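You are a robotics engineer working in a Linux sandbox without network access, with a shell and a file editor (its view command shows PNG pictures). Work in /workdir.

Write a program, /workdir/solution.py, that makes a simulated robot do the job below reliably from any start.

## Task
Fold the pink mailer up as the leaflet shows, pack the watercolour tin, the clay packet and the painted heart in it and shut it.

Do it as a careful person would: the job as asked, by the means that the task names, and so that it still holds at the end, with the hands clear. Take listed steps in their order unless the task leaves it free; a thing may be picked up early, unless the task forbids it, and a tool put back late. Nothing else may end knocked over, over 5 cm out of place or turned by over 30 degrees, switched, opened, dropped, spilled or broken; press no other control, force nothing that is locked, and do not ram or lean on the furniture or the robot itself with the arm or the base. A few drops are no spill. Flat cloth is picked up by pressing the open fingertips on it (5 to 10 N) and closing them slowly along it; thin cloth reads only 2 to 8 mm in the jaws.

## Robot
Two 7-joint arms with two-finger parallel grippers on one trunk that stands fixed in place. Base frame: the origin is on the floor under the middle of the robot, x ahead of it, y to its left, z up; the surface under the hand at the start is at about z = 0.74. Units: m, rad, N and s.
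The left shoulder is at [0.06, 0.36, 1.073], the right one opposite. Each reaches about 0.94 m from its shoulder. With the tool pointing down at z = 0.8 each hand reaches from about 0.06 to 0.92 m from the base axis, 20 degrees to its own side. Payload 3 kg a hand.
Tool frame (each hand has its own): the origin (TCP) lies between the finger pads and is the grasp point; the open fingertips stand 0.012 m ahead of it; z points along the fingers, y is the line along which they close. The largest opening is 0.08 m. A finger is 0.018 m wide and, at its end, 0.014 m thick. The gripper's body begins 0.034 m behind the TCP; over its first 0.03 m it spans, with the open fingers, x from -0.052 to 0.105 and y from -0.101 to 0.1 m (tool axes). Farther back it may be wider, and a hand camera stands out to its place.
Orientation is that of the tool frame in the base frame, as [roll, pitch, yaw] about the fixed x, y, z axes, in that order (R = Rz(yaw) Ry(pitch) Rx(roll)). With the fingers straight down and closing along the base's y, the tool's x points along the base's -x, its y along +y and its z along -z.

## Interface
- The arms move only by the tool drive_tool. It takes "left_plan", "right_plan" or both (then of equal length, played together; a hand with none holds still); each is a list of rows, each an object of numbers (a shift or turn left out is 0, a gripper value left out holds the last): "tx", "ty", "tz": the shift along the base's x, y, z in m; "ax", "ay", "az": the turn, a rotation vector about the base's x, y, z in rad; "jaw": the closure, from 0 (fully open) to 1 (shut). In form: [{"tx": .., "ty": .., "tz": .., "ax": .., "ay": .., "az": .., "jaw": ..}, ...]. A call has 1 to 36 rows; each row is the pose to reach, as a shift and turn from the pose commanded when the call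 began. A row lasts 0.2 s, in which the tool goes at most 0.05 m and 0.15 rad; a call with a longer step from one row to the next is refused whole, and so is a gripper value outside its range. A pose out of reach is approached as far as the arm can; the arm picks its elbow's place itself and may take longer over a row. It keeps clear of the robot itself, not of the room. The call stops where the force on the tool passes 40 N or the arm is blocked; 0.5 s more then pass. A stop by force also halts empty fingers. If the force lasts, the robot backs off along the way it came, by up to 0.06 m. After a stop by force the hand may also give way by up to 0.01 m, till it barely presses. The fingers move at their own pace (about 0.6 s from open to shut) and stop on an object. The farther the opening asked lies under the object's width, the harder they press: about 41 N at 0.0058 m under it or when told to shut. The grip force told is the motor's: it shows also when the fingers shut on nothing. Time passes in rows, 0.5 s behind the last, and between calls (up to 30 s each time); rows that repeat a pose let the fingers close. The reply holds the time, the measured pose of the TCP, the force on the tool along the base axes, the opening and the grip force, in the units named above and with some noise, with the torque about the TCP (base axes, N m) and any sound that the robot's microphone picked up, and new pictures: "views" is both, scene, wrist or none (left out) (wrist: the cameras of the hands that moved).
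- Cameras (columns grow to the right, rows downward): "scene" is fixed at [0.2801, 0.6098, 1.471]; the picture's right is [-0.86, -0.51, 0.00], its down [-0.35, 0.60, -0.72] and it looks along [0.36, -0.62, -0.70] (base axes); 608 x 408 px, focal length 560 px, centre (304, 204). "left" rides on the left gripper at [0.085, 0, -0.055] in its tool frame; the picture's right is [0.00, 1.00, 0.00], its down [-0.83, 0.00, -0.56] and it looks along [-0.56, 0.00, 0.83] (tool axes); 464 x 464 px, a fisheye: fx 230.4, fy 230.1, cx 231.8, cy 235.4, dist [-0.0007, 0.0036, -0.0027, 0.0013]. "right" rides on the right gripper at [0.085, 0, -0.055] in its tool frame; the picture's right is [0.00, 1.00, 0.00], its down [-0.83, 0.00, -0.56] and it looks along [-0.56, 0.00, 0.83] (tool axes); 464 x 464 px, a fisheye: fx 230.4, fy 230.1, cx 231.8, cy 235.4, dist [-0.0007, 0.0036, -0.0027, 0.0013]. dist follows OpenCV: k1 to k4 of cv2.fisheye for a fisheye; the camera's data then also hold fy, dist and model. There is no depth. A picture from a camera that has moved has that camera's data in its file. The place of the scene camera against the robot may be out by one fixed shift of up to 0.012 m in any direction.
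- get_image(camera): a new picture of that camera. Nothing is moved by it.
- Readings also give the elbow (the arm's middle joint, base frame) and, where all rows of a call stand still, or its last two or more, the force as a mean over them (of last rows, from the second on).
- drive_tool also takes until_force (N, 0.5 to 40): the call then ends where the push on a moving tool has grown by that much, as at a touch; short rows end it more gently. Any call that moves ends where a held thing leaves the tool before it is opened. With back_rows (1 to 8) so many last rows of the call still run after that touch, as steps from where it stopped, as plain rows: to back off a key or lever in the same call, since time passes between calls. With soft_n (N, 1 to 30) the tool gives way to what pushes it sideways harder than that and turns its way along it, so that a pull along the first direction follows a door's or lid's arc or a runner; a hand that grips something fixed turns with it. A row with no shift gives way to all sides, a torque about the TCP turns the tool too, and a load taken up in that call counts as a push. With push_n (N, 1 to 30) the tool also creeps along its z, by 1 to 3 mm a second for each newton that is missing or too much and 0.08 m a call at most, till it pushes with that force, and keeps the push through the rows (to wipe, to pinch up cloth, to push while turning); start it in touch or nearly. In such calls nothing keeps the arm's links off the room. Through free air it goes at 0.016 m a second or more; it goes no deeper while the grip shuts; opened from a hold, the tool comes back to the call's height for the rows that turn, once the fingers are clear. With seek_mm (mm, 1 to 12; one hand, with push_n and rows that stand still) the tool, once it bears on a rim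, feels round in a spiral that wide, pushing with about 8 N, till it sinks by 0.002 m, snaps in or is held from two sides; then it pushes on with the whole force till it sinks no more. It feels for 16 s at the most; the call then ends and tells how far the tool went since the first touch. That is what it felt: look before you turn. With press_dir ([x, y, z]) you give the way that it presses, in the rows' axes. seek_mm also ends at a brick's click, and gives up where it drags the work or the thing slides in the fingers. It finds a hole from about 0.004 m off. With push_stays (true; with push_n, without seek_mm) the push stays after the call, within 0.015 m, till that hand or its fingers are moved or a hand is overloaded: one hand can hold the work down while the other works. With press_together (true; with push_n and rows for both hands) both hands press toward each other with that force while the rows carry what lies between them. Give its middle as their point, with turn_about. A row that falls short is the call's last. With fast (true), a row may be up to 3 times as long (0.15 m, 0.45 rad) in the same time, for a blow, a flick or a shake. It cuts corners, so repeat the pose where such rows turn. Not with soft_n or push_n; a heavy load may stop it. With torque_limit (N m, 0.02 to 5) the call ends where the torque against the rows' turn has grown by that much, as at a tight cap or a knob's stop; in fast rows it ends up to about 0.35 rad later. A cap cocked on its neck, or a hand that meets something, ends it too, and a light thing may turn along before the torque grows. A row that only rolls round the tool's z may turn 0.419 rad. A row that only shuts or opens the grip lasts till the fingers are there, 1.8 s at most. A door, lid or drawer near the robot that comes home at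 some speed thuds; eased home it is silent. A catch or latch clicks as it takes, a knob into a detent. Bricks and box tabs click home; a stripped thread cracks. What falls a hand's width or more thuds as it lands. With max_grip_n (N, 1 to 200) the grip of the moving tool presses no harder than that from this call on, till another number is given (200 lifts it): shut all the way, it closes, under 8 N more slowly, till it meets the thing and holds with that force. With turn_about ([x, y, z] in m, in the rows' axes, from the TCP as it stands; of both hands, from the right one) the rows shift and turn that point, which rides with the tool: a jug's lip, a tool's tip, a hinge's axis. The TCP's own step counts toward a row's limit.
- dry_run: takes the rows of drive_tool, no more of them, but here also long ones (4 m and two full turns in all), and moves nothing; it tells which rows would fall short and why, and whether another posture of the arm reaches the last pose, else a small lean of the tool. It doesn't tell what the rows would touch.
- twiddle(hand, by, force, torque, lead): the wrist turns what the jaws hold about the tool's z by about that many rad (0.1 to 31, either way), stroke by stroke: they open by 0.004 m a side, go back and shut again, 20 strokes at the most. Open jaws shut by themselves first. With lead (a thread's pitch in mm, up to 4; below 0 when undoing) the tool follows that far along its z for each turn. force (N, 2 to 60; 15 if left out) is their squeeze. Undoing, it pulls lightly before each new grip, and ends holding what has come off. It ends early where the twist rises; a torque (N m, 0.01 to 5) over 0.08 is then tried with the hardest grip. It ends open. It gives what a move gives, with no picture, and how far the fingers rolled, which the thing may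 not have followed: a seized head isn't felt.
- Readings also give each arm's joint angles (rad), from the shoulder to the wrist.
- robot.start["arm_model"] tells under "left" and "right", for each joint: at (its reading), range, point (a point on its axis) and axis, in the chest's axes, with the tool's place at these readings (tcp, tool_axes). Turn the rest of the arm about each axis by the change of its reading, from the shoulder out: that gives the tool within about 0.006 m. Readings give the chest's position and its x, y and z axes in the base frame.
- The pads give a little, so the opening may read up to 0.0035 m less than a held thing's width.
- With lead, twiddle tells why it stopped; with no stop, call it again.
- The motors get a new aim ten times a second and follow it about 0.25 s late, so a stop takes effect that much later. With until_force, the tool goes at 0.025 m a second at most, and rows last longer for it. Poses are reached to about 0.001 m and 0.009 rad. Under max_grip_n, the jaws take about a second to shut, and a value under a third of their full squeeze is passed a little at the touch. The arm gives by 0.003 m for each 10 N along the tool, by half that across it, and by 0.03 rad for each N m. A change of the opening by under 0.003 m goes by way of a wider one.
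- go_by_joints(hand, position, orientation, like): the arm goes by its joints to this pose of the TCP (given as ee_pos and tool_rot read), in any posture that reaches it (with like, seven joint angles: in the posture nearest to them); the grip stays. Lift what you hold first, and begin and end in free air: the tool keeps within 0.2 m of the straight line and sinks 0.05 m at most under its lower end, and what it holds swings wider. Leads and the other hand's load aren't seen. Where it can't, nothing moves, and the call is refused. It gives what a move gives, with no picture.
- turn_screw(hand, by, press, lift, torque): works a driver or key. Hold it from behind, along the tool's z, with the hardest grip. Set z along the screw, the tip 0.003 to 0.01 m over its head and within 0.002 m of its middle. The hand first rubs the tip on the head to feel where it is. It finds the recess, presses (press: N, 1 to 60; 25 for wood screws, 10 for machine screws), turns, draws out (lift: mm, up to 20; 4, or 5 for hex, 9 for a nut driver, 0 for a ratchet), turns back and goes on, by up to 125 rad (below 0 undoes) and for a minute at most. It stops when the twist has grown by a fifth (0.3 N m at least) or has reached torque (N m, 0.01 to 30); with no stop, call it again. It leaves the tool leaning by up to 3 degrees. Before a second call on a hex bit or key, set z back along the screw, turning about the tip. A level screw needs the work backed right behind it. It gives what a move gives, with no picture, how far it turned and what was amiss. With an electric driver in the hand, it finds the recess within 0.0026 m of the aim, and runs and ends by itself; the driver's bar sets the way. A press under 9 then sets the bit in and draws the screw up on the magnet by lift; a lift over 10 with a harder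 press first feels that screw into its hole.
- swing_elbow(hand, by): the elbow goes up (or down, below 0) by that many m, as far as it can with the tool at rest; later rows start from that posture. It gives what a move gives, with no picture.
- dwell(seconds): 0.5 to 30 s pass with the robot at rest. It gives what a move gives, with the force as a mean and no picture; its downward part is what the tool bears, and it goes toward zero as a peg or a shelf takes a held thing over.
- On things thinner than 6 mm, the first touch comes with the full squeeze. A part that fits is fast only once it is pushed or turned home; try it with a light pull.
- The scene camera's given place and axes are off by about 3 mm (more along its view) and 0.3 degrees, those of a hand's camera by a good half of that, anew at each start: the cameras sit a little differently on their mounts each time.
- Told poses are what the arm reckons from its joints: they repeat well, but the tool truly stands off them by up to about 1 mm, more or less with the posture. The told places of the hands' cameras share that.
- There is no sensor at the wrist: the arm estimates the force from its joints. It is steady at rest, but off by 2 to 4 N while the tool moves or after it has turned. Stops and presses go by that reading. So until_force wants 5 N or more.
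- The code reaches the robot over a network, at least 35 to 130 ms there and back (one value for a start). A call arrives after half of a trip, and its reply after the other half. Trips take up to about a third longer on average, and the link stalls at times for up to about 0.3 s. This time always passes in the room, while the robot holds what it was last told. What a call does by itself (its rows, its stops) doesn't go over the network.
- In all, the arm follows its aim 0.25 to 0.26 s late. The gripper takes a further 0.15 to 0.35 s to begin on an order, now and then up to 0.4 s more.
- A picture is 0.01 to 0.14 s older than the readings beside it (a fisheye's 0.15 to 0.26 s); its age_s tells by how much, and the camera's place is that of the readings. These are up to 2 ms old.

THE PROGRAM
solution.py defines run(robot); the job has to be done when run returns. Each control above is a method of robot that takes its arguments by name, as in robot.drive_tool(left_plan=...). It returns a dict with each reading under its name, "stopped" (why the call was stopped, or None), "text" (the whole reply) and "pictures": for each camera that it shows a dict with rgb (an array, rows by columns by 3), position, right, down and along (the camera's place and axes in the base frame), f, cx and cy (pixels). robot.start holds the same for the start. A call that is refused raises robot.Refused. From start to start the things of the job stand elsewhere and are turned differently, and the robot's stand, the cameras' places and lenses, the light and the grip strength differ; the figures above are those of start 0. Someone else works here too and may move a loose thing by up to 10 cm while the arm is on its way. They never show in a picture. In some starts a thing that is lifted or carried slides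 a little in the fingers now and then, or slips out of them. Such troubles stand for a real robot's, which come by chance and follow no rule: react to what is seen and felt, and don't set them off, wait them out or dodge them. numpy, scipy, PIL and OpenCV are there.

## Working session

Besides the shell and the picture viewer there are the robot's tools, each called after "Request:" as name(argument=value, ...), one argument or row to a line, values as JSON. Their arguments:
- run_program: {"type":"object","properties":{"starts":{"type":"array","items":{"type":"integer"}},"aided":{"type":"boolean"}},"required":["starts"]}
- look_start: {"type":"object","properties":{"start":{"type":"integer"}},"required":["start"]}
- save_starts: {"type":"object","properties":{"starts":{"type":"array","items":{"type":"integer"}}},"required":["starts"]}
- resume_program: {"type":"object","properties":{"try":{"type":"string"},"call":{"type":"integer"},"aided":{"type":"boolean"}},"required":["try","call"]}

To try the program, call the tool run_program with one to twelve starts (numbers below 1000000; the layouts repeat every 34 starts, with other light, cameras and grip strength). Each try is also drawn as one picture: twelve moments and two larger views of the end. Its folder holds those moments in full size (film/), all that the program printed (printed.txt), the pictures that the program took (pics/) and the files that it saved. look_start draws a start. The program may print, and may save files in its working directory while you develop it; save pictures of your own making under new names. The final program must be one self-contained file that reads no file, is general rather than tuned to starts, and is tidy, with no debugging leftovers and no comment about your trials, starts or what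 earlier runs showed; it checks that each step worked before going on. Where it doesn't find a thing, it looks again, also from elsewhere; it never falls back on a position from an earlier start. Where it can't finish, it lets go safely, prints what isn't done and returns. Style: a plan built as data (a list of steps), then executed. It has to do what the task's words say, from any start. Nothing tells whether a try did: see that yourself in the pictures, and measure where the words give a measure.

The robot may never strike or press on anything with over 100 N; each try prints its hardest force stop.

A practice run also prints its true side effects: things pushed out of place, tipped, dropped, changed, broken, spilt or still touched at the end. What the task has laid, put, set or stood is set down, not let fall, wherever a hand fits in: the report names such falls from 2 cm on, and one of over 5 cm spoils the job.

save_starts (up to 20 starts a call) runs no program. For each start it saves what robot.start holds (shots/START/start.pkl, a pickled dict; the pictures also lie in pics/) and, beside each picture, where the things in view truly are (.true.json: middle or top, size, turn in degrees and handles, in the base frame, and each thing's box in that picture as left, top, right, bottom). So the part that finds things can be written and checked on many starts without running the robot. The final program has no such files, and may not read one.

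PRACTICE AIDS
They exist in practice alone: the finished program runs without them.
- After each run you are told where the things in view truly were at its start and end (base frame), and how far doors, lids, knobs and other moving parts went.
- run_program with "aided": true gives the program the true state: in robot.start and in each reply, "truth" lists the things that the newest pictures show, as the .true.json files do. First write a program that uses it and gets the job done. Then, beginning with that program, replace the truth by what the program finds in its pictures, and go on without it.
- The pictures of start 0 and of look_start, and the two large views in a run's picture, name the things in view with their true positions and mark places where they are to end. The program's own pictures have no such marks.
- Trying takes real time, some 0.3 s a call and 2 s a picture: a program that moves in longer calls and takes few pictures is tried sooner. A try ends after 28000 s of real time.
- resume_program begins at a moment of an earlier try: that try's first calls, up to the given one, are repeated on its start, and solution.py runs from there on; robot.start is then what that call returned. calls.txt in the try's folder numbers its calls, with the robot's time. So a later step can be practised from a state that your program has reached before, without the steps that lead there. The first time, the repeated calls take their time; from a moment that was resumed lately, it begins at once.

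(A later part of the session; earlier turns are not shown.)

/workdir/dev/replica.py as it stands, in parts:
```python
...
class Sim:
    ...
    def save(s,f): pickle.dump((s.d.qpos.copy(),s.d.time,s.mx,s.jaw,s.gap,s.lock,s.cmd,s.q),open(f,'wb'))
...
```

```bash
cd /workdir && cat src/d_steps.py
```

```text
# ---------------------------------------------------------------- getting ready

PLACE_SPREAD = {'x': 20, 'y': 20, 'floor': 10}
RIGHT_SHOULDER = np.array([60, -360, 0])


def survey(job):
    """Finds the blank, the table's edge and the gifts, and how the cameras sit on the hands."""
    arms = job.arms
    arms.move(**{side: arms.shifted(side, Z * max(0, 300 - arms.tip(side)[2])) for side in SIDE}, free=True)
    views = arms.views(FLAT)
    shape, agreement = refine(views, find_blank(views, FLAT), PLACE_SPREAD)
    if agreement < 0.6:
        arms.move(**{side: arms.shifted(side, [-40, 60 * s, 40]) for side, s in SIDE.items()}, free=True)
        raise Trouble('the blank is not in view')
    job.believe(shape)
    views = []
    for height, yaw in ((250, 10), (150, 140), (190, 70)):
        job.stand_back(height, yaw)
        views += arms.views(shape)
    shape, agreement = refine(views, shape, {**PLACE_SPREAD, **MOUNT_SPREAD})
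    require(agreement > 0.75, 'the views of the blank disagree')
    job.believe(shape)
    job.table_edge = find_table_edge(views, shape)
    require(job.table_edge is not None, "the table's edge is not in view")
    for name in ('tin', 'heart'):
        score, x, y, _ = find_gift(views[1], name, (shape['x'] + 30, shape['y'] - 370), BOARD_HEIGHT + GIFT_HEIGHT, 220)
        job.gifts[name] = np.array([x, y]) if score > SURE[name] else seek_gift(job, name)[0]
    job.gifts['clay'] = (job.gifts['tin'] + job.gifts['heart']) / 2


def work_place(job):
    """Where the front wall overhangs the table's edge and the right hand has room beside the gifts."""
    y = max(120, *(place[1] + 375 for place in job.gifts.values()))
    run_up = 1.6 * abs(job.shape['floor']) + 0.1 * abs(y - job.shape['y'])
    return np.array([np.clip(min(520, job.shape['x'] - run_up), job.table_edge + 68, job.table_edge + 96), y, 0])


def slide_to_edge(job):
    """A fingertip in the nook behind each side flap slides the blank along the table."""
    arms = job.arms

    def nook(s, clear, z):
        return np.array([54 + clear, s * (150 + clear), z])

    def finger(s, point, heading=np.eye(3)):
        return pose(point, heading @ attitude(0, lean * (s < 0), 180), 0, TIP + FLANK)

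    for _ in range(3):
        before = arms.origin
        lean = np.interp(np.linalg.norm(before + arms.axes @ nook(-1, 10, 0) - RIGHT_SHOULDER), [760, 850], [0, 28])
        arms.move(**both(lambda s: finger(s, nook(s, 10, 70))), free=True)
        require(job.fit(arms.views(job.shape), {}) > 0.5, 'the blank is no longer under the hands')
        if np.linalg.norm(arms.origin - before) < 5:
            break
    arms.move(**both(lambda s: [finger(s, nook(s, 9, z)) for z in (30, 10, 4)]), free=True)
    arms.move(**both(lambda s: finger(s, nook(s, 9, -1.5))), pace=0.7)
    level = {s: arms.tip(side, TIP + FLANK)[2] + 0.7 for side, s in SIDE.items()}
    goal, square = arms.local(work_place(job)), arms.axes.T
    arms.move(**both(lambda s: [finger(s, nook(s, clear, level[s])) for clear in (9, 9, 0)]
                     + [finger(s, goal + square @ nook(s, 0, level[s]), square)]), pace=5)
    arms.move(**{side: [arms.shifted(side, [6, 6 * s, z]) for z in (3, 80)] for side, s in SIDE.items()}, free=True)
    job.look()
    require(55 < job.shape['x'] - job.table_edge < 104 and abs(job.shape['floor']) < 6
            and job.shape['y'] > work_place(job)[1] - 20, "the blank is not at the table's edge")


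def hold_down(arms, side, x, y, R, force, approach=((0, 80), (0, 40), (0, 14))):
    """Presses the card on the table with the open fingertips; `approach` gives x offsets and heights on the way down."""
    arms.go(side, [pose([x + offset, y, z], R, OPEN) for offset, z in approach], free=True)
    unloaded = arms.force(side)
    arms.go(side, pose([x, y, 2.5], R), pace=3.5)
    for _ in range(2):
        push = arms.force(side) - unloaded
        arms.go(side, arms.shifted(side, [*push[:2] / 4, -np.clip(force - push[2], -9, 9) / STIFFNESS]), pace=3)


def lift_off(arms, side):
    arms.go(side, [arms.shifted(side, z * Z) for z in (5, 10, 15, 40, 85)], free=True)


# ---------------------------------------------------------------- front and back walls

def scoop(hinge, radius, angle, lean, depth=18, roll=0):
    """The right finger's side under the overhanging edge, which swings about a hinge; the tip stands `depth` beyond it."""
    point = [hinge - radius * cosd(angle) - HALF_CARD * sind(angle), -72, HALF_CARD + radius * sind(angle) - HALF_CARD * cosd(angle)]
    return pose(point, attitude(180, lean, 180) @ turn(X, roll), 0, TIP + FLANK - depth * Z)


def start_creases(job):
    """Lifts the overhanging edge: first with the back wall held down, then with the floor held down."""
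    arms = job.arms

    def floor_at(a):
        return scoop(54, 171.5, a, 40 - 0.1 * a, roll=np.interp(a, [8, 44], [0, 22]))

    def wall_at(a):
        return scoop(-54, 64.5 + 0.04 * a * (a < 50), a, np.interp(a, [0, 70], [40, 25]))

    arms.move(left=pose([90, 70, 110], attitude(180, 12), OPEN), right=pose([-90, -200, 120], attitude(110), 0), free=True)
    hold_down(arms, 'left', 90, 70, attitude(180, 12), 15)
    arms.go('right', [pose([-140, -85, 80], attitude(170, 15, 180), 0), scoop(54, 195, 0, 40)], free=True)
    arms.go('right', [scoop(54, r, 0, 40) for r in (187, 179, 172)] + [floor_at(a) for a in [*range(4, 65, 4), 66, 66, 66]], pace=12)
    arms.go('right', [floor_at(a) for a in range(60, -1, -6)] + [scoop(54, 180, 0, 40)], pace=20)
    lift_off(arms, 'left')
    arms.go('left', pose([18, 65, 100], attitude(180, 15)), free=True)
    hold_down(arms, 'left', 18, 65, attitude(180, 15), 22, [(0, 80), (0, 40), (0, 30)])
    arms.go('right', [wall_at(a) for a in range(0, 76, 5)] + [scoop(-54, 47, 80, 25, 0)] + [scoop(-54, 50, 92, 25, 0)] * 3, pace=8)
    arms.go('right', [scoop(-54, r, a, 25, 0) for r, a in ((50, 70), (50, 55), (75, 35))], pace=15)
    arms.go('right', pose([-130, -130, 110], attitude(160, 10, 180)), free=True)
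    lift_off(arms, 'left')


def hold_flap(job, side):
    """Holds a side flap down; if the blank has rocked backward, the fingers follow the arc in which it comes down."""
    s, radius = SIDE[side], 101
    risen = radius * sind(job.shape['tipped'])
    arc = [(radius - np.sqrt(radius ** 2 - min(z, risen) ** 2), z) for z in (80, 55, 44, 34, 24, 14)]
    hold_down(job.arms, side, 0, s * 178, camera_out(s, 15), 24, arc)


def raise_front(job):
    """Bends the front wall well past upright, so that it springs back to nearly upright."""
    arms = job.arms

    def finger(x, z):
        return pose([x, -55, z], camera_out(1, 20), 0, TIP + FLANK + 13 * Y)

    def wall_at(a):
        return finger(-54 - 50 * cosd(a) - HALF_CARD * sind(a), HALF_CARD + 50 * sind(a) - HALF_CARD * cosd(a))

    hold_flap(job, 'right')
    arms.go('left', [finger(-90, 100), finger(-120, 70), finger(-120, 45), finger(-118, 22)], free=True)
    arms.go('left', [finger(-104, 24), finger(-88, 36), finger(-72, 45)] + [wall_at(a) for a in range(90, 146, 5)], pace=8)
    arms.wait(10)
    arms.go('left', [wall_at(a) for a in range(135, 69, -10)] + [finger(-95, 50)], pace=15)
    arms.go('left', [finger(-100, 90), pose([-40, 150, 130], camera_out(1, 20))], free=True)
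    lift_off(arms, 'right')


def raise_back(job):
    """Sweeps back wall, lid and tuck over together from their far end."""
    arms = job.arms

    def finger(x, z, lean=0, y=40):
        return pose([x, y, z], attitude(0, lean, 180), 0, TIP + FLANK)

    def under_edge(a, inset=3):
        return finger(56 + (226 - inset) * cosd(a) + HALF_CARD * sind(a), 226 * sind(a) - 25, np.interp(a, [20, 60], [6, 0]))

    def on_face(a):
        return finger(54 + 203 * cosd(a) + HALF_CARD * sind(a), HALF_CARD + 203 * sind(a) - HALF_CARD * cosd(a),
                      np.interp(a, [110, 140], [0, -15]))

    first = max(job.shape['back'] - 3, 15)
    hold_flap(job, 'right')
    arms.go('left', [pose([150, 200, 200], attitude(-45), 0), finger(280, 135, 10), under_edge(first, -8)], free=True)
    arms.go('left', [under_edge(a) for a in np.arange(first, 91, 5)] + [on_face(a) for a in [*range(95, 141, 5), 143]], pace=21)
    arms.wait(10)
    arms.go('left', [on_face(a) for a in range(130, 89, -10)]
            + [under_edge(80), under_edge(70), finger(130, 260), finger(60, 270, y=220)], free=True)
    lift_off(arms, 'right')


# ---------------------------------------------------------------- ears and side walls

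def fold_ears(job, side):
    """Starts each ear with one finger, then closes the jaws on both and pushes them into the box."""
    arms, s = job.arms, SIDE[side]
    R = camera_in(s, 50)

    def one(end, inward, y, z=23):
        opening = 62 - inward
        return pose([end * (56 - inward - opening / 2), s * y, z], R, opening, TIP + FLANK)

    def two(inward, y, z=23):
        return pose([0, s * y, z], R, 112 - 2 * inward, TIP + FLANK)

    above = pose([-20, s * 210, 130], attitude(0, 20, 90 * s), 76)
    arms.move(**{side: above, OTHER[side]: pose([0, -s * 178, 80], camera_out(-s, 15))}, free=True)
    hold_flap(job, OTHER[side])
    arms.go(side, one(1, -14, 180, 80), free=True)
    for end in (1, -1):
        arms.go(side, [one(end, -14, 150), one(end, -14, 127)], pace=20, free=True)
        arms.go(side, [one(end, *place) for place in ((5, 127), (21, 122), (21, 122), (32, 113), (39, 101))], pace=8)
        arms.go(side, [one(end, 32, 118), one(end, 16, 135), one(end, 16, 150)], pace=20)
    arms.go(side, [two(16, 150), two(16, 122)], pace=20, free=True)
    arms.go(side, [two(21, 121), two(32, 113), two(39, 100), two(38, 80), two(38, 80), two(42, 64)], pace=8)
    arms.wait(8)
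    arms.go(side, [two(42, 110), two(42, 150, 40)], pace=20, free=True)
    view, = arms.views(job.shape, [side])
    for ear in (f'{side} front ear', f'{side} back ear'):
        job.shape[ear] = hinge_by_edges(view, job.shape, ear)
    arms.go(side, [two(42, 190, 90), above], free=True)
    lift_off(arms, OTHER[side])


def on_front_wall(s, angle, opening, height=45, roll=0, sink=0):
    """Jaws astride the front wall near one end; `roll` tips the whole blank toward that end."""
    rolled, fulcrum = turn(X, -s * roll), s * 110 * Y
    point = np.array([-54 - height * cosd(angle), s * 55, HALF_CARD + height * sind(angle) - sink])
    return pose(fulcrum + rolled @ (point - fulcrum), rolled @ turn(Y, angle - 90) @ camera_out(s, 25), opening)


WALL_X = -8  # where the hand works on a side wall, clear of the lid


def flap_arc(angle, radius=112):
    return 88.2 + radius * cosd(angle), radius * sind(angle)


def inner_finger(s, y, z, lean, opening=0, face=FINGER):
    """The finger nearer the box's middle, with its back (or, with face 0, its pad) at y, z."""
    return pose([WALL_X, s * y, z], attitude(0, lean, 90 * s), opening, TIP - s * (opening / 2 + face) * Y)


def raise_side(job, side):
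    """With the front wall held upright by the other hand, gets under the flap, stands it up and bends it over the ears."""
    arms, s, other = job.arms, SIDE[side], OTHER[side]
    front = job.shape['front']

    def under(y, z):
        return pose([WALL_X, s * y, z], camera_in(s, 50), 0, TIP + FLANK)

    arms.move(**{other: on_front_wall(-s, front, 36, 110), side: pose([0, s * 230, 130], attitude(0, 20, 90 * s), 0)}, free=True)
    arms.move(**{other: on_front_wall(-s, front, 36), side: under(232, 70)}, free=True)
    arms.go(other, [on_front_wall(-s, front, opening) for opening in (26, 16, 8, 0, 0)])
    require(1 < arms.gap(other) < 6, 'the fingers missed the front wall')
    arms.move(**{other: [on_front_wall(-s, a, 0, sink=1) for a in np.linspace(front, 87, 4)]
                 + [on_front_wall(-s, 87, 0, roll=roll) for roll in range(1, 8)], side: [under(232, 70)] * 10 + [under(232, 22)]}, pace=20)
    arms.go(side, under(204, 22), pace=10)
    arms.go(other, [on_front_wall(-s, 87, 0, roll=roll, sink=1) for roll in (6, 4, 2, 0)])
    arms.go(side, [under(*flap_arc(a)) for a in range(15, 76, 6)], pace=15)
    arms.go(side, [under(*flap_arc(60)), under(*flap_arc(45)), under(230, 90), inner_finger(s, 215, 70, 45)], pace=25)
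    arms.go(side, [inner_finger(s, *flap_arc(a, np.interp(a, [54, 90], [112, 100])), 45, np.interp(a, [48, 84], [0, 74]))
                   for a in range(30, 91, 6)], pace=15)
    arms.go(side, [inner_finger(s, y, 99, 45, opening) for y, opening in ((84, 70), (78, 66), (72, 62), (65, 58), (52, 58))], pace=7)
    arms.go(side, inner_finger(s, 48, 81, 45, 62, face=0), pace=8)


def lock_side(arms, side):
    """Rolls the inner wall down between the jaws, squeezes the double wall and presses its tabs into the floor."""
    s = SIDE[side]

    def rolling(slope, reach, lean):
        y, z = 81.3 - reach * cosd(slope) - HALF_CARD * sind(slope), 64.5 - reach * sind(slope) + HALF_CARD * cosd(slope)
        return inner_finger(s, y, z, lean, (91 - y) / cosd(lean), face=0)

    def nipping(width, lean, opening):
        return pose([WALL_X, s * 89.7, 27], attitude(0, lean, 90 * s), opening, TIP + s * width / 2 * Y)

    def astride(z, opening=0):
        return pose([WALL_X, s * 84.7, z], DOWN, opening)

    arms.clicks = 0
    arms.go(side, [rolling(-10, 38, 40), rolling(0, 38, 40)]
            + [rolling(slope, 36, lean) for slope, lean in ((10, 35), (20, 30), (25, 20), (35, 15), (45, 10), (55, 5))], pace=8)
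    arms.go(side, [rolling(62, 38, 0), rolling(68, 39, 0), rolling(73, 40, 0)], pace=5)
    for _ in range(3):
        arms.go(side, [nipping(width, lean, width) for width, lean in ((19, 2), (16, 4), (13, 6))], pace=5, max_grip_n=200)
        for _ in range(4):
            arms.go(side, [nipping(10, lean, 0) for lean in (7, 7, 7, 7, 3, 0)], pace=5, may_stop=True)
            if arms.gap(side) < 10.5:
                break
        require(arms.gap(side) > 7, 'the wall is not between the fingers')
        arms.go(side, [astride(27)] * 3 + [astride(17)], pace=1.5, may_stop=True, max_grip_n=5)
        for force, rows in ((24, 3), (29, 3), (31, 12)):
            deeper = np.clip((force - arms.force(side)[2]) / STIFFNESS, 0, 5)
            arms.go(side, [arms.shifted(side, -deeper * Z)] * rows, pace=1.5, may_stop=True)
        if arms.clicks:
            break
        arms.go(side, astride(25), pace=3)
    arms.go(side, [astride(28, 40)] * 3, pace=20, max_grip_n=200)
    require(arms.clicks, 'the tabs did not click home')
    arms.go(side, [astride(74, 40), pose([WALL_X, s * 200, 130], DOWN)], pace=20, free=True)


def fold_side(job, side):
    """Stands a side wall up and locks it, while the other hand keeps the back wall upright by the lid."""
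    arms, other = job.arms, OTHER[side]
    s = SIDE[other]

    def behind_lid(x, z):
        return pose([x, s * 50, z], camera_out(s, 25), OPEN, TIP + s * OPEN / 2 * Y)

    raise_side(job, side)
    if job.shape[f'{other} outer'] > 80:
        lock_side(arms, side)
        release_front_wall(arms, other)
        return
    release_front_wall(arms, other)
    arms.go(other, [behind_lid(-30, 250), behind_lid(150, 250), behind_lid(150, 192)], free=True)
    arms.go(other, [behind_lid(120, 192), behind_lid(80, 203), behind_lid(48, 205)], pace=8)
    lock_side(arms, side)
    arms.go(other, [arms.shifted(other, shift) for shift in ([30, 0, 0], [30, 0, 60], [-80, s * 150, 60])], pace=25, free=True)


def release_front_wall(arms, side):
    s = SIDE[side]
    arms.go(side, [on_front_wall(s, 87, opening) for opening in (10, 20, 30, 36, 36)] + [on_front_wall(s, 84, 36, 110)],
            pace=25, free=True)


# ---------------------------------------------------------------- packing

def bring_within_reach(job):
    """Pushes the box to the right if it stands too far over for the right arm."""
    arms = job.arms
    farthest = min(215, RIGHT_SHOULDER[1] + np.sqrt(728 ** 2 - (job.shape['x'] - RIGHT_SHOULDER[0]) ** 2))
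    if job.shape['y'] > farthest:
        def beside(y, z=25):
            return pose([0, y, z], camera_in(1, 55), 70, TIP + FLANK)

        end = 90 - (job.shape['y'] - farthest + 20)
        arms.go('left', [pose([-20, 210, 130], attitude(0, 20, 90), 70), beside(170, 80), beside(110)], free=True)
        arms.go('left', beside(end), pace=8)
        arms.go('left', [beside(end + 20), beside(end + 90, 80), pose([-20, end + 130, 130], attitude(0, 20, 90))], free=True)
        x, y, _ = arms.origin + arms.axes[:, 1] * (end - 90)
        job.believe({**job.shape, 'x': x, 'y': y})
        job.look()
        require(job.shape['y'] < farthest, 'the box is too far to the left')


def seek_gift(job, name):
    """Looks for a gift where it first lay, then round about; gives its place and turn in the room and its ground's height."""
    arms = job.arms
    home = job.gifts.get(name, arms.origin[:2] + [60, -370])
    for centre in (home, arms.origin[:2] + [20, -220], arms.origin[:2] + [160, -280], home - [60, 60]):
        for height in (150, 100):
            x, y, z = arms.local(np.array([*centre, height]))
            arms.go('right', pose([x, min(y + 30, -195), z], attitude(90), 66), free=True)
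            view, = arms.views(job.shape, ['right'])
            score, *place, _ = find_gift(view, name, centre, BOARD_HEIGHT + GIFT_HEIGHT, 130)
            if score > SURE[name] and np.linalg.norm(place - centre) < 70:
                ground = ground_under(view, place)
                _, *place, angle = find_gift(view, name, place, ground + GIFT_HEIGHT, 20)
                return place, angle, ground
            if score > 0.85 * SURE[name]:
                centre = np.array(place)
    raise Trouble(f'the {name} is not to be found')


def across(job, place, angle, z, opening, overhang=0, lean=0):
    """The right hand's pose with its jaws across a gift's width."""
    yaw = (angle - job.shape['floor'] + 135) % 180 - 45
    return pose(job.arms.local(np.array([*place, z])), attitude(yaw, lean, yaw + 180), opening, TIP - overhang * X)


def clear_of_box(place, R, _):
    """Whether the right hand's body and camera keep off the box and off the wing that stands out from its lid."""
    body = [(x, y, z) for x in (-22, 22) for y in range(-105, 106, 15) for z in (-34, -68, -103)]
    x, y, z = (place + np.array(body + [(-52, 0, -44), (105, 0, -50)]) @ R.T).T
    return not np.any((abs(x) < 66) & (y > -98) & (z < 74) | (abs(x - 64) < 22) & (y > -np.interp(z, [66, 110], [98, 138])))


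def close_on(arms, name, grip, ground, span):
    """Takes a gift by its upper half, to hang below the fingertips; False if a finger lands on its neighbour."""
    opening = min(span + 12, OPEN)
    arms.go('right', grip(ground + 22, opening), pace=10, free=True)
    arms.go('right', grip(ground + 8, opening), pace=5, free=True, until_force=9)
    if arms.tip('right')[2] > ground + 11:
        arms.go('right', grip(ground + 60, opening), pace=20, free=True)
        return False
    arms.go('right', [grip(ground + 8, 0)] * 3, max_grip_n=25)
    require(abs(arms.gap('right') - span) < 5, f'the fingers missed the {name}')
    arms.way_back = [grip(z, 0) for z in (90, ground + 14, ground + 9)]
    return True


def pick_up(job, name, overhang):
    """False if the hand has no room to take the gift across its width."""
    arms = job.arms
    place, angle, ground = seek_gift(job, name)

    def grip(z, opening):
        return across(job, place, angle, z, opening, overhang)

    if not clear_of_box(*grip(ground + 8, 66)):
        return False
    arms.go('right', [grip(150, 66), grip(ground + 44, 66)], free=True)
    view, = arms.views(job.shape, ['right'])
    score, *place, angle = match_gift(view, name, place, ground + GIFT_HEIGHT, 12, angle + np.arange(-8, 9, 2), 0.5)[0]
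    require(score > SURE[name], f'the {name} is no longer under the hand')
    if not close_on(arms, name, grip, ground, GIFT_SIZES[name][0]):
        return False
    job.lifted.add(name)
    arms.go('right', [grip(ground + 19, 0), grip(50, 0)], free=True)
    return True


def move_into_open(job, name):
    """Takes a gift that lies too near the box or another gift by its ends, or leaning away, and puts it back on the board."""
    arms = job.arms
    place, angle, ground = seek_gift(job, name)
    ways = [(ends, lean) for ends, lean in ((1, 0), (1, 25), (0, 25))
            if clear_of_box(*across(job, place, angle + 90 * ends, ground + 8, OPEN, lean=lean))]
    require(ways, f'the {name} lies too near the box')
    ends, lean = ways[0]
    goal = job.gifts[name] + [20, 0]

    def grip(z, opening, where=place):
        return across(job, where, angle + 90 * ends, z, opening, lean=lean)

    arms.go('right', [grip(150, OPEN, np.subtract(place, [0, 70])), grip(60, OPEN, np.subtract(place, [0, 15]))], free=True)
    require(close_on(arms, name, grip, ground, GIFT_SIZES[name][ends]), f'there is no room round the {name}')
    arms.go('right', [grip(40, 0), grip(40, 0, goal), grip(BOARD_HEIGHT + 14, 0, goal), grip(BOARD_HEIGHT + 8.5, 0, goal)], pace=25)
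    arms.way_back = None
    arms.go('right', [grip(BOARD_HEIGHT + 8.5, OPEN, goal)] * 4 + [grip(100, OPEN, goal)], free=True, max_grip_n=200)


def look_into_box(job):
    arms = job.arms
    beside = pose([WALL_X, -170, 130], DOWN, OPEN)
    arms.go('right', [beside] * bool(arms.tip('right')[1] < -100) + [pose([10, 0, 100], DOWN, OPEN)], pace=25, free=True)
    view, = arms.views(job.shape, ['right'])
    job.contents = box_contents(view, arms.origin, arms.axes)
    arms.go('right', beside, free=True)
    return job.contents


def berth(contents, width, entry, slot):
    """Entry and slot as planned if that floor is free, else on other free floor, else on top of the middlemost gift."""
    def room(y):
        return min((max(first - y, y - last) for first, last in contents.values()), default=np.inf) - width / 2

    if room(entry) > -2:
        return entry, slot, False
    limit = 50 - width / 2
    y = max(np.linspace(-limit, limit, 31), key=room)
    stacked = room(y) < 2
    if stacked:
        y = np.clip(min(map(np.mean, contents.values()), key=abs), -limit, limit)
    return y, y, stacked


def slide_in_hand(job, name, top):
    """How far a held gift lies along the jaws from where its top should be, beyond what does no harm."""
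    arms = job.arms
    view, = arms.views(job.shape, ['right'])
    *meant, height = arms.origin + arms.axes @ top
    score, *seen, _ = match_gift(view, name, meant, height, 24, job.shape['floor'] + np.array([-90, 90]), 1)[0]
    slid = np.subtract(seen, meant) @ arms.axes[:2, 0] * (score > SURE[name])
    return np.clip(slid - np.clip(slid, -5, 5), -12, 20)


def pack(job, name, overhang, entry, slot):
    """Lowers a gift into the box at y = entry and moves it to y = slot, which closes up the row."""
    arms, width, x = job.arms, GIFT_SIZES[name][0], WALL_X

    def in_box(y, z, opening=0):
        return pose([x, y, z], DOWN, opening)

    if name in job.lifted and name in look_into_box(job):
        return
    if not pick_up(job, name, overhang):
        move_into_open(job, name)
        require(pick_up(job, name, overhang), f'there is no room to take the {name}')
    entry, slot, stacked = berth(job.contents, width, entry, slot)
    arms.go('right', in_box(-210, 50), free=True)
    x -= slide_in_hand(job, name, [x + overhang, -210, 58])
    require(abs(arms.gap('right') - width) < 5, f'the {name} slipped in the fingers')
    arms.go('right', [in_box(-140, 86), in_box(min(entry, -15), 86), in_box(entry, 52)], pace=32)
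    arms.go('right', [in_box(entry, z) for z in (40, 29, 22.5)], pace=15, **({'until_force': 8} if stacked else {}))
    if slot != entry:
        arms.go('right', [in_box(slot, 22.5)] * 3 + [in_box(slot - 0.7, 22.5)], pace=4)
    arms.way_back = None
    arms.go('right', [arms.shifted('right', opening=width + 4)] * 3, max_grip_n=200)
    arms.go('right', in_box(slot, 100, width + 4), pace=25, free=True)
    require(name in look_into_box(job), f'the {name} is not to be seen in the box')


# ---------------------------------------------------------------- the lid

def lid_slope(shape):
    """How far the lid has come forward from upright."""
    return shape['lid'] + shape['back'] - 90


def on_lid(shape, slope, along, inward, y):
    """A point that goes with the lid: `along` it from its hinge and `inward` from its middle plane."""
    hinge = np.array([54 + 63 * cosd(shape['back']), y, HALF_CARD + 63 * sind(shape['back'])])
    return hinge + turn(Y, -slope) @ [-inward, 0, along]


def fold_tuck(job):
    """The left hand holds the lid by its flat wing and the right one bends the tuck over."""
    arms, shape, slope = job.arms, job.shape, lid_slope(job.shape)

    def on_wing(opening, y=111, along=60):
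        return pose(on_lid(shape, slope, along, 0, y), turn(Y, -slope) @ camera_out(1, 60), opening)

    def near_crease(along, inward, y=45, face=FINGER):
        return pose(on_lid(shape, slope, 105 + along, inward, y), camera_out(-1, 25), 0, TIP + FLANK + face * Y)

    def tuck_at(a):
        over = a + slope > 90
        reach = np.interp(a + slope, [0, 70, 110], [46, 50, 76]) - 2 * FINGER * over
        return near_crease(reach * cosd(a) + HALF_CARD * sind(a), reach * sind(a) - HALF_CARD * cosd(a), face=-FINGER if over else FINGER)

    arms.move(left=[pose([40, 230, 160], camera_out(1, 30), 50), on_wing(50, 160), on_wing(50)],
              right=[near_crease(100, 50, -150), near_crease(100, -20, 0), near_crease(50, -20)], free=True)
    arms.go('left', [on_wing(opening) for opening in (35, 20, 8, 0, 0)] + [on_wing(0, along=58.5)])
    require(1 < arms.gap('left') < 6, 'the fingers missed the wing')
    arms.go('right', [tuck_at(a) for a in range(0, 136, 5)], pace=10)
    arms.wait(4)
    arms.go('right', [tuck_at(a) for a in (115, 100, 90)] + [near_crease(50, 65), near_crease(60, 65, -120)], pace=25, free=True)
    arms.go('left', [on_wing(30)] * 3 + [on_wing(30, 165, 70)], free=True)


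def fold_wing(job, side):
    """The other hand clamps the lid across the folded tuck while this one bends the wing in."""
    arms, shape, slope = job.arms, job.shape, lid_slope(job.shape)
    s, other = SIDE[side], OTHER[side]

    def clamp(rise, opening, y=20):
        pitch = turn(Y, 0.6 * (90 - slope - shape['tuck']))
        return pose(on_lid(shape, slope, 105, 0, -s * y) + pitch @ [-28, 0, rise], pitch @ camera_out(-s, 25), opening)

    def finger(inward, y, along=68, face=0):
        return pose(on_lid(shape, slope, along, inward, s * y), camera_out(s, 60), 0, TIP - FLANK + s * face * Y)

    def wing_at(a):
        reach = np.interp(a, [0, 60, 105], [38, 42, 66]) - 2 * FINGER * (a > 90)
        return finger(reach * sind(a) - HALF_CARD * cosd(a), 77 + reach * cosd(a) + HALF_CARD * sind(a), face=FINGER if a > 90 else -FINGER)

    arms.move(**{other: [clamp(50, OPEN, 170), clamp(50, OPEN), clamp(-5, OPEN)], side: [finger(20, 190, 90), finger(-30, 170), finger(-30, 118)]},
              free=True)
    arms.go(other, [clamp(-5, opening) for opening in (72, 64, 58, 53, 53, 53)] + [clamp(-7, 53)])
    require(arms.gap(other) > 54.5, 'the fingers missed the tuck')
    arms.go(side, [wing_at(a) for a in range(0, 131, 5)], pace=10)
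    arms.wait(8)
    arms.go(side, [wing_at(110), wing_at(95), finger(44, 115, 75), finger(44, 150, 90)], pace=18, free=True)
    arms.go(other, [clamp(-5, OPEN)] * 3 + [clamp(50, OPEN, 40), clamp(55, OPEN, 170)], free=True)


def lower_lid(job):
    """A fingertip on each wing holds it in and swings the lid forward till the wings are in the box."""
    arms, upright = job.arms, lid_slope(job.shape)

    def on_wing(s, slope, y=73, along=80.5):
        shape = {**job.shape, 'back': np.interp(slope, [0, 30], [job.shape['back'], 90])}
        return pose(on_lid(shape, slope, along, 0, s * y), camera_out(s, 30), 0, TIP - FLANK)

    arms.move(**both(lambda s: [on_wing(s, 8, 130, 95), on_wing(s, 8, 110, 82)]), free=True)
    arms.move(**both(lambda s: [on_wing(s, upright + 4, 88, 82), on_wing(s, upright, 81, 82), on_wing(s, upright, 73, 82)]), pace=4)
    arms.move(**both(lambda s: [on_wing(s, a) for a in np.arange(upright, 67, 3)]))
    arms.wait(6)
    arms.move(**both(lambda s: [on_wing(s, a) for a in range(62, 44, -4)] + [on_wing(s, 45, 90), on_wing(s, 35, 130)]), pace=15, free=True)


def shut_lid(job):
    """Squeezes tuck and lid together like a roof, leads the tuck in behind the front wall and presses the lid home."""
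    arms, shape = job.arms, job.shape
    first = np.clip(lid_slope(shape) + 4, 36, 44)

    def roof(slope, tuck, slack=0, rise=0):
        front = on_lid(shape, slope, 105 + 44 * cosd(tuck) + HALF_CARD * sind(tuck), 44 * sind(tuck) - HALF_CARD * cosd(tuck), 0)
        span = on_lid(shape, slope, 53, -HALF_CARD, 0) - front
        return pose(front + span / 2 + rise * Z, attitude(90, np.degrees(np.arctan2(span[2], span[0])), 180), np.linalg.norm(span) + slack)

    def pressing(slope, opening, lean=0):
        return pose(on_lid(shape, slope, 53, -HALF_CARD, 0), attitude(90, lean, 180), opening, TIP - opening / 2 * Y)

    arms.go('right', [roof(first, 80, 10, rise) for rise in (90, 35)], free=True)
    arms.go('right', [roof(first, 80, 10), roof(first, 80)], pace=6)
    arms.go('right', [roof(first + k, tuck) for k, tuck in ((1, 88), (2, 96), (2, 96), (3, 104), (4, 112), (4, 118))])
    arms.go('right', [roof(slope, 118) for slope in np.linspace(first + 5, 64, 10)])
    arms.go('right', [pressing(66, 52, 18), pressing(68, 52, 9), pressing(70, 52), pressing(74, 53), pressing(78, 56)]
            + [pressing(slope, 60) for slope in (82, 84, 86, 88, 90, 91, 92, 93, 94, 95, 95, 95)])
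    arms.wait(20)
    arms.go('right', [arms.shifted('right', z * Z) for z in (5, 12, 25, 45, 110)], free=True)
```

```bash
cd /workdir && cat src/e_plan.py; cat src/c_arms.py
```

```text
# ---------------------------------------------------------------- the plan

def square(*names):
    return dict.fromkeys(names, (75, 90, 105))


def side_done(side):
    return {**square(*(f'{side} {part}' for part in ('outer', 'top', 'inner', 'front ear', 'back ear'))), **square('front', 'back')}


# What is done, the function that does it and its arguments, and the hinge angles (least, usual, most) that it must leave.
PLAN = [
    ('find the blank and the gifts', survey, (), None),
    ("slide the blank to the table's edge", slide_to_edge, (), None),
    ('start the front and back creases', start_creases, (), {'back': (12, 24, 60), 'tipped': (-9, 12, 45), 'front': (25, 42, 90)}),
    ('raise the front wall', raise_front, (), {'front': (68, 82, 100), 'tipped': (-9, 12, 45)}),
    ('raise the back wall', raise_back, (), {'back': (68, 78, 100), 'tipped': (-9, 0, 9)}),
    ('fold the left ears in', fold_ears, ('left',), {'left front ear': (50, None, 105), 'left back ear': (50, None, 105)}),
    ('fold the right ears in', fold_ears, ('right',), {'right front ear': (50, None, 105), 'right back ear': (50, None, 105)}),
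    ('fold and lock the right wall', fold_side, ('right',), side_done('right')),
    ('fold and lock the left wall', fold_side, ('left',), side_done('left')),
    ('bring the box within reach of both hands', bring_within_reach, (), None),
    ('pack the watercolour tin', pack, ('tin', 10, 24, 24), {}),
    ('pack the clay packet', pack, ('clay', 10, -22, 9), {}),
    ('pack the painted heart', pack, ('heart', 0, -30.5, -30.5), {}),
    ('fold the tuck flap', fold_tuck, (), {'tuck': (66, 78, 105)}),
    ('fold the left wing', fold_wing, ('left',), {'left wing': (58, 76, 105)}),
    ('fold the right wing', fold_wing, ('right',), {'right wing': (58, 76, 105)}),
    ('lower the wings into the box', lower_lid, (), {'lid': (26, 35, 65), **square('back', 'left wing', 'right wing')}),
    ('tuck the lid in', shut_lid, (), {'lid': (82, 90, 120), **square('tuck')}),
]
ATTEMPTS = 4


def faults(job, result):
    return [f'the {name} panel stands at {job.shape[name]:.0f} degrees'
            for name, (least, _, most) in result.items() if not least <= job.shape[name] <= most]


def carry_out(job, action, arguments, result):
    action(job, *arguments)
    if result is not None:
        job.look({name: usual for name, (_, usual, _) in result.items() if usual is not None})
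        require(not faults(job, result), ', '.join(faults(job, result)))


def achieve(job, aim, action, arguments, result):
    """Carries one step out; after trouble it lets go, looks afresh and, unless the step turns out done, tries again."""
    for attempt in range(ATTEMPTS):
        try:
            if attempt and action is not survey:
                job.look({name: job.shape[name] for name in result or {}})
                if result and not faults(job, result):
                    return True
            carry_out(job, action, arguments, result)
            return True
        except (Trouble, job.arms.robot.Refused) as trouble:
            print(f'Trouble while trying to {aim}: {trouble}')
            job.let_go()
    return False


def execute(job, plan):
    for index, step in enumerate(plan):
        if not achieve(job, *step):
            print('Not done:', '; '.join(aim for aim, *_ in plan[index:]))
            return
    print('The mailer is folded, packed and shut.')


def run(robot):
    execute(Job(robot), PLAN)
# ---------------------------------------------------------------- moving

DOWN = np.diag([-1.0, 1.0, -1.0])
TIP = np.array([0, 0, 12.0])
FLANK = 8.7 * X  # from a fingertip's middle to its side toward the camera
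FINGER = 14.0  # a fingertip's thickness
OPEN = 80.0
UPPER_ARM_TWIST = 0.6  # rad
STIFFNESS = 2.6  # N for each mm that a pressing hand is held back


def attitude(yaw=0, lean=0, toward=0):
    """Fingers down and, at yaw 0, the camera on the robot's side; then the wrist leans toward an azimuth."""
    return turn([-sind(toward), cosd(toward), 0], lean) @ turn(Z, yaw) @ DOWN


def camera_out(s, lean):
    """Jaws along x, the wrist leaning to its own side, the camera on that side too."""
    return attitude(-90 * s, lean, 90 * s)


def camera_in(s, lean):
    return attitude(90 * s, lean, 90 * s)


def pose(point, R, opening=None, at=TIP):
    """The hand's pose that puts its point `at` on `point`."""
    return np.array(point, float) - R @ at, R, opening


def both(way):
    return {side: way(s) for side, s in SIDE.items()}


def lean_and_yaw(side, R):
    """Splits an attitude so that steps between two attitudes turn the wrist the way it can go."""
    up = -R[:, 2]
    slant = np.hypot(up[0], up[1]) + 1e-12
    lean = np.array([-up[1], up[0], 0]) / slant * np.degrees(np.arctan2(slant, up[2]))
    spin = turn(lean, -1) @ R @ DOWN
    middle = -22 * SIDE[side]
    return lean + Z * ((np.degrees(np.arctan2(spin[1, 0], spin[0, 0])) - middle + 180) % 360 - 180 + middle)


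class Arms:
    """Drives both hands through poses given in a frame that lies on the table."""

    def __init__(self, robot):
        self.robot = robot
        self.reply = robot.dwell(seconds=0.5)
        self.origin, self.axes = np.zeros(3), np.eye(3)
        self.aim = {side: self.measured(side) for side in SIDE}
        self.clicks = 0
        self.way_back = None  # while the right hand carries a gift: the poses that set it down again

    def measured(self, side):
        return (np.array(self.reply[f'{side}_ee_pos']) * 1000 - TABLE,
                Rotation.from_euler('xyz', self.reply[f'{side}_tool_rot']).as_matrix())

    def local(self, point):
        return self.axes.T @ (point - self.origin)

    def tip(self, side, at=TIP):
        place, R = self.measured(side)
        return self.local(place + R @ at)

    def force(self, side):
        return self.axes.T @ self.reply[f'{side}_force']

    def gap(self, side):
        return self.reply[f'{side}_finger_gap'] * 1000

    def shifted(self, side, shift=(0, 0, 0), opening=None):
        place, R = self.aim[side]
        return self.local(place) + shift, self.axes.T @ R, opening

    def wait(self, seconds):
        self.reply = self.robot.dwell(seconds=seconds)

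    def rows_along(self, ways, pace):
        """Cuts the ways into rows of at most `pace` mm; both hands pass their nth poses together."""
        rows = {side: [] for side in ways}
        last = {side: (self.aim[side][0], lean_and_yaw(side, self.aim[side][1])) for side in ways}
        for k in range(max(map(len, ways.values()))):
            goals = {}
            for side, way in ways.items():
                place, R, opening = way[min(k, len(way) - 1)]
                goals[side] = (self.origin + self.axes @ place, lean_and_yaw(side, self.axes @ R), opening)
            count = 1 + int(max(max(np.linalg.norm(goal[0] - last[side][0]) / pace,
                                    np.linalg.norm(goal[1] - last[side][1]) / 7.5) for side, goal in goals.items()))
            for side, goal in goals.items():
                for place, angles in zip(*(np.linspace(a, b, count + 1)[1:] for a, b in zip(last[side], goal))):
                    rows[side].append((place, turn(angles * [1, 1, 0], 1) @ attitude(angles[2]), goal[2]))
                last[side] = goal[:2]
        return rows

    def as_plan(self, side, rows):
        start, start_R = self.aim[side]
        plan = []
        for place, R, opening in rows:
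            change = [*(place - start) / 1000, *Rotation.from_matrix(R @ start_R.T).as_rotvec()]
            plan.append(dict(zip(('tx', 'ty', 'tz', 'ax', 'ay', 'az'), map(float, change))))
            if opening is not None:
                plan[-1]['jaw'] = float(np.clip(1 - opening / OPEN, 0, 1))
        return plan

    def drive(self, rows, may_stop, options):
        """Makes one call and tells how many rows are dealt with; card that gives way in the jaws is no reason to stop."""
        self.reply = self.robot.drive_tool(**{f'{side}_plan': self.as_plan(side, rows[side]) for side in rows}, **options)
        self.clicks += self.reply['text'].count('click')
        self.aim.update({side: rows[side][-1][:2] for side in rows})
        stop = self.reply['stopped'] or 'a pose was out of reach' * ('out of reach' in self.reply['text'])
        if stop:
            self.aim = {side: self.measured(side) for side in SIDE}
            slack = re.search(r'row (\d+).*left the tool', self.reply['text'])
            if slack and not self.way_back:
                return int(slack[1])
            require(may_stop and not slack, stop)
        return max(map(len, rows.values()))

    def move(self, left=None, right=None, pace=45, free=False, may_stop=False, **options):
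        """Takes a pose or a list of poses for each hand; `free`: they end in free air; `may_stop`: a stop by force is no fault."""
        ways = {side: way if isinstance(way, list) else [way] for side, way in zip(SIDE, (left, right)) if way}
        rows = self.rows_along(ways, pace)
        while any(rows.values()):
            done = self.drive({side: rows[side][:36] for side in ways}, may_stop or 'until_force' in options, options)
            rows = {side: rows[side][done:] for side in ways}
        if free:
            self.aim.update({side: self.measured(side) for side in ways})

    def go(self, side, way, **options):
        self.move(**{side: way}, **options)

    def untwist(self, side):
        """Brings an arm whose shoulder has wound itself up back to its plain posture; the hand stays."""
        joints = [float(q) for q in self.reply[f'{side}_joint angles']]
        twist = joints[2] - UPPER_ARM_TWIST
        if abs(twist) > 0.25:
            self.reply = self.robot.go_by_joints(
                hand=side, position=list(self.reply[f'{side}_ee_pos']), orientation=list(self.reply[f'{side}_tool_rot']),
                like=[joints[0] + twist, joints[1], UPPER_ARM_TWIST, *joints[3:]])
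            self.aim[side] = self.measured(side)

    def put_back(self):
        """Sets a gift that is still in the hand down where it was taken."""
        way, self.way_back = self.way_back, None
        self.wait(1)
        if way and self.gap('right') > 12:
            self.go('right', [self.shifted('right', Z * max(0, 90 - self.tip('right')[2])), *way], pace=25)

    def withdraw(self, side):
        """Opens the hand and draws it out along its fingers and up."""
        opening = min(OPEN, self.gap(side) + 14)
        back = -self.shifted(side)[1][:, 2]
        rise = Z * max(0, 170 - self.tip(side)[2] - 70 * back[2])
        self.go(side, [self.shifted(side, shift, opening) for shift in [0 * Z] * 4 + [10 * back, 70 * back, 70 * back + rise]],
                pace=15, free=True, max_grip_n=200)

    def balls(self):
        """Spheres that roughly fill the hands and forearms."""
        for side in SIDE:
            place, R = self.measured(side)
            parts = [((0, s * (self.gap(side) / 2 + y), z), r)
                     for s in (1, -1) for y, z, r in ((7, 4, 15), (12, -14, 16), (15, -30, 18))]
            parts += [((0, y, z), 27) for y in range(-84, 85, 12) for z in (-54, -90)]
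            parts += [((92, 0, -65), 27), ((55, 0, -82), 20), ((-40, 0, -62), 28)]
            yield from ((place + R @ centre, radius) for centre, radius in parts)
            wrist, elbow = place - 220 * R[:, 2], np.array(self.reply[f'{side}_elbow']) * 1000 - TABLE
            yield place - 140 * R[:, 2], 58
            yield from ((centre, 85) for centre in np.linspace(wrist, elbow, 7))

    def views(self, shape, sides=tuple(SIDE)):
        self.wait(0.5)
        return [View(side, self.robot.get_image(camera=side)['pictures'][side], shape, self.balls()) for side in sides]


class Job:
    """What is known of the work so far."""

    def __init__(self, robot):
        self.arms = Arms(robot)
        self.shape = dict(FLAT)
        self.table_edge = None
        self.gifts = {}
        self.lifted = set()
        self.contents = {}

    def believe(self, shape):
        self.shape = shape
        self.arms.origin, self.arms.axes = np.array([shape['x'], shape['y'], 0]), turn(Z, shape['floor'])

    def stand_back(self, height=190, yaw=90):
        self.arms.move(**both(lambda s: pose([-20, s * 230, height], attitude(-yaw * s, 20, 90 * s), OPEN)), free=True)
        for side in SIDE:
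            self.arms.untwist(side)

    def fit(self, views, expected):
        """Finds the mailer in the views, given the angles that are expected to have changed."""
        guess = {**self.shape, **expected}
        changed = {**dict.fromkeys(expected, 12), 'x': 8, 'y': 8, 'floor': 4}
        spread = {**dict.fromkeys(['back', 'front', 'lid', 'tuck', 'left wing', 'right wing'], 3), **changed}
        shape, agreement = refine(views, search(views, guess, changed), spread)
        if agreement < 0.75:
            moved = guess
            for _ in range(2):
                moved = search(views, moved, {'x': 22, 'y': 22, 'floor': 7})
            others = [guess, search(views, guess, {**changed, 'back': 4}), search(views, moved, changed)]
            shape, agreement = max([(shape, agreement)] + [refine(views, other, spread) for other in others], key=lambda f: f[1])
        if agreement > 0.5:
            self.believe(shape)
        return agreement

    def look(self, expected=None):
        """Takes both hands to the sides and finds the mailer, from other places if need be."""
        for height, yaw in ((190, 90), (260, 45), (300, 110)):
            self.stand_back(height, yaw)
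            if self.fit(self.arms.views(self.shape), expected or {}) > 0.5:
                return
        raise Trouble('the mailer is not to be seen as it should be')

    def let_go(self):
        for action, arguments in ((self.arms.put_back, ()), *((self.arms.withdraw, (side,)) for side in SIDE)):
            try:
                action(*arguments)
            except (Trouble, self.arms.robot.Refused) as trouble:
                print(f'Trouble while letting go: {trouble}')
```

```bash
cd /workdir && sed -n 236,325p runs/061_start152/calls.txt | tr '\n' ';' | cut -c1-3000; python - <<'E'
from PIL import Image
import glob
names=['244_right','251_right','260_left','261_right','264_right','268_right','272_right','275_right','278_right','281_right','284_right','287_right','290_right','300_right','303_right','311_right','318_right','345_right','372_right']
W=320
im=Image.new('RGB',(W*5,W*4))
from PIL import ImageDraw
for i,n in enumerate(names):
    a=Image.open(f'runs/061_start152/pics/{n}.png').convert('RGB').resize((W,W))
    ImageDraw.Draw(a).text((4,4),n,fill=(255,255,0))
    im.paste(a,(W*(i%5),W*(i//5)))
im.save('dev/m152.png')
E
```

```text
236 459.1 s get_image;237 462.2 s drive_tool;238 463.3 s dwell;239 463.3 s get_image;240 465.5 s drive_tool;241 466.6 s dwell;242 466.7 s get_image;243 469.4 s drive_tool;244 470.4 s dwell;245 470.5 s get_image;246 472.8 s drive_tool;247 473.9 s dwell;248 473.9 s get_image;249 477.7 s drive_tool;250 479.3 s drive_tool;251 480.4 s drive_tool;252 482.1 s drive_tool;253 485.5 s drive_tool;254 487.6 s drive_tool;255 489.1 s drive_tool;256 490.3 s dwell;257 490.3 s get_image;258 495.9 s drive_tool;259 497.0 s dwell;260 497.0 s get_image;261 498.4 s drive_tool;262 499.5 s drive_tool;263 500.7 s drive_tool;264 501.7 s drive_tool;265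 503.2 s drive_tool;266 504.2 s dwell;267 504.3 s get_image;268 506.8 s drive_tool;269 507.9 s drive_tool;270 509.5 s drive_tool;271 510.9 s drive_tool;272 511.8 s drive_tool;273 512.9 s dwell;274 512.9 s get_image;275 514.4 s drive_tool;276 517.6 s drive_tool;277 518.7 s dwell;278 518.8 s get_image;279 518.9 s get_image;280 520.6 s drive_tool;281 521.7 s dwell;282 521.8 s get_image;283 525.9 s drive_tool;284 527.0 s dwell;285 527.0 s get_image;286 528.4 s drive_tool;287 529.6 s drive_tool;288 531.2 s drive_tool;289 532.2 s drive_tool;290 535.2 s drive_tool;291 536.2 s dwell;292 536.3 s get_image;293 538.8 s drive_tool;294 539.9 s drive_tool;295 542.7 s drive_tool;296 544.3 s drive_tool;297 545.6 s drive_tool;298 546.9 s drive_tool;299 548.0 s dwell;300 548.1 s get_image;301 549.5 s drive_tool;302 552.7 s drive_tool;303 553.9 s go_by_joints;304 555.0 s dwell;305 555.0 s get_image;306 555.2 s get_image;307 556.9 s drive_tool;308 557.9 s dwell;309 558.0 s get_image;310 560.7 s drive_tool;311 561.8 s dwell;312 561.8 s get_image;313 563.1 s drive_tool;314 564.3 s drive_tool;315 566.1 s drive_tool;316 567.1 s drive_tool;317 570.7 s drive_tool;318 571.7 s dwell;319 571.8 s get_image;320 574.2 s drive_tool;321 575.4 s drive_tool;322 576.6 s drive_tool;323 577.9 s drive_tool;324 579.4 s drive_tool;325 580.4 s dwell;
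```

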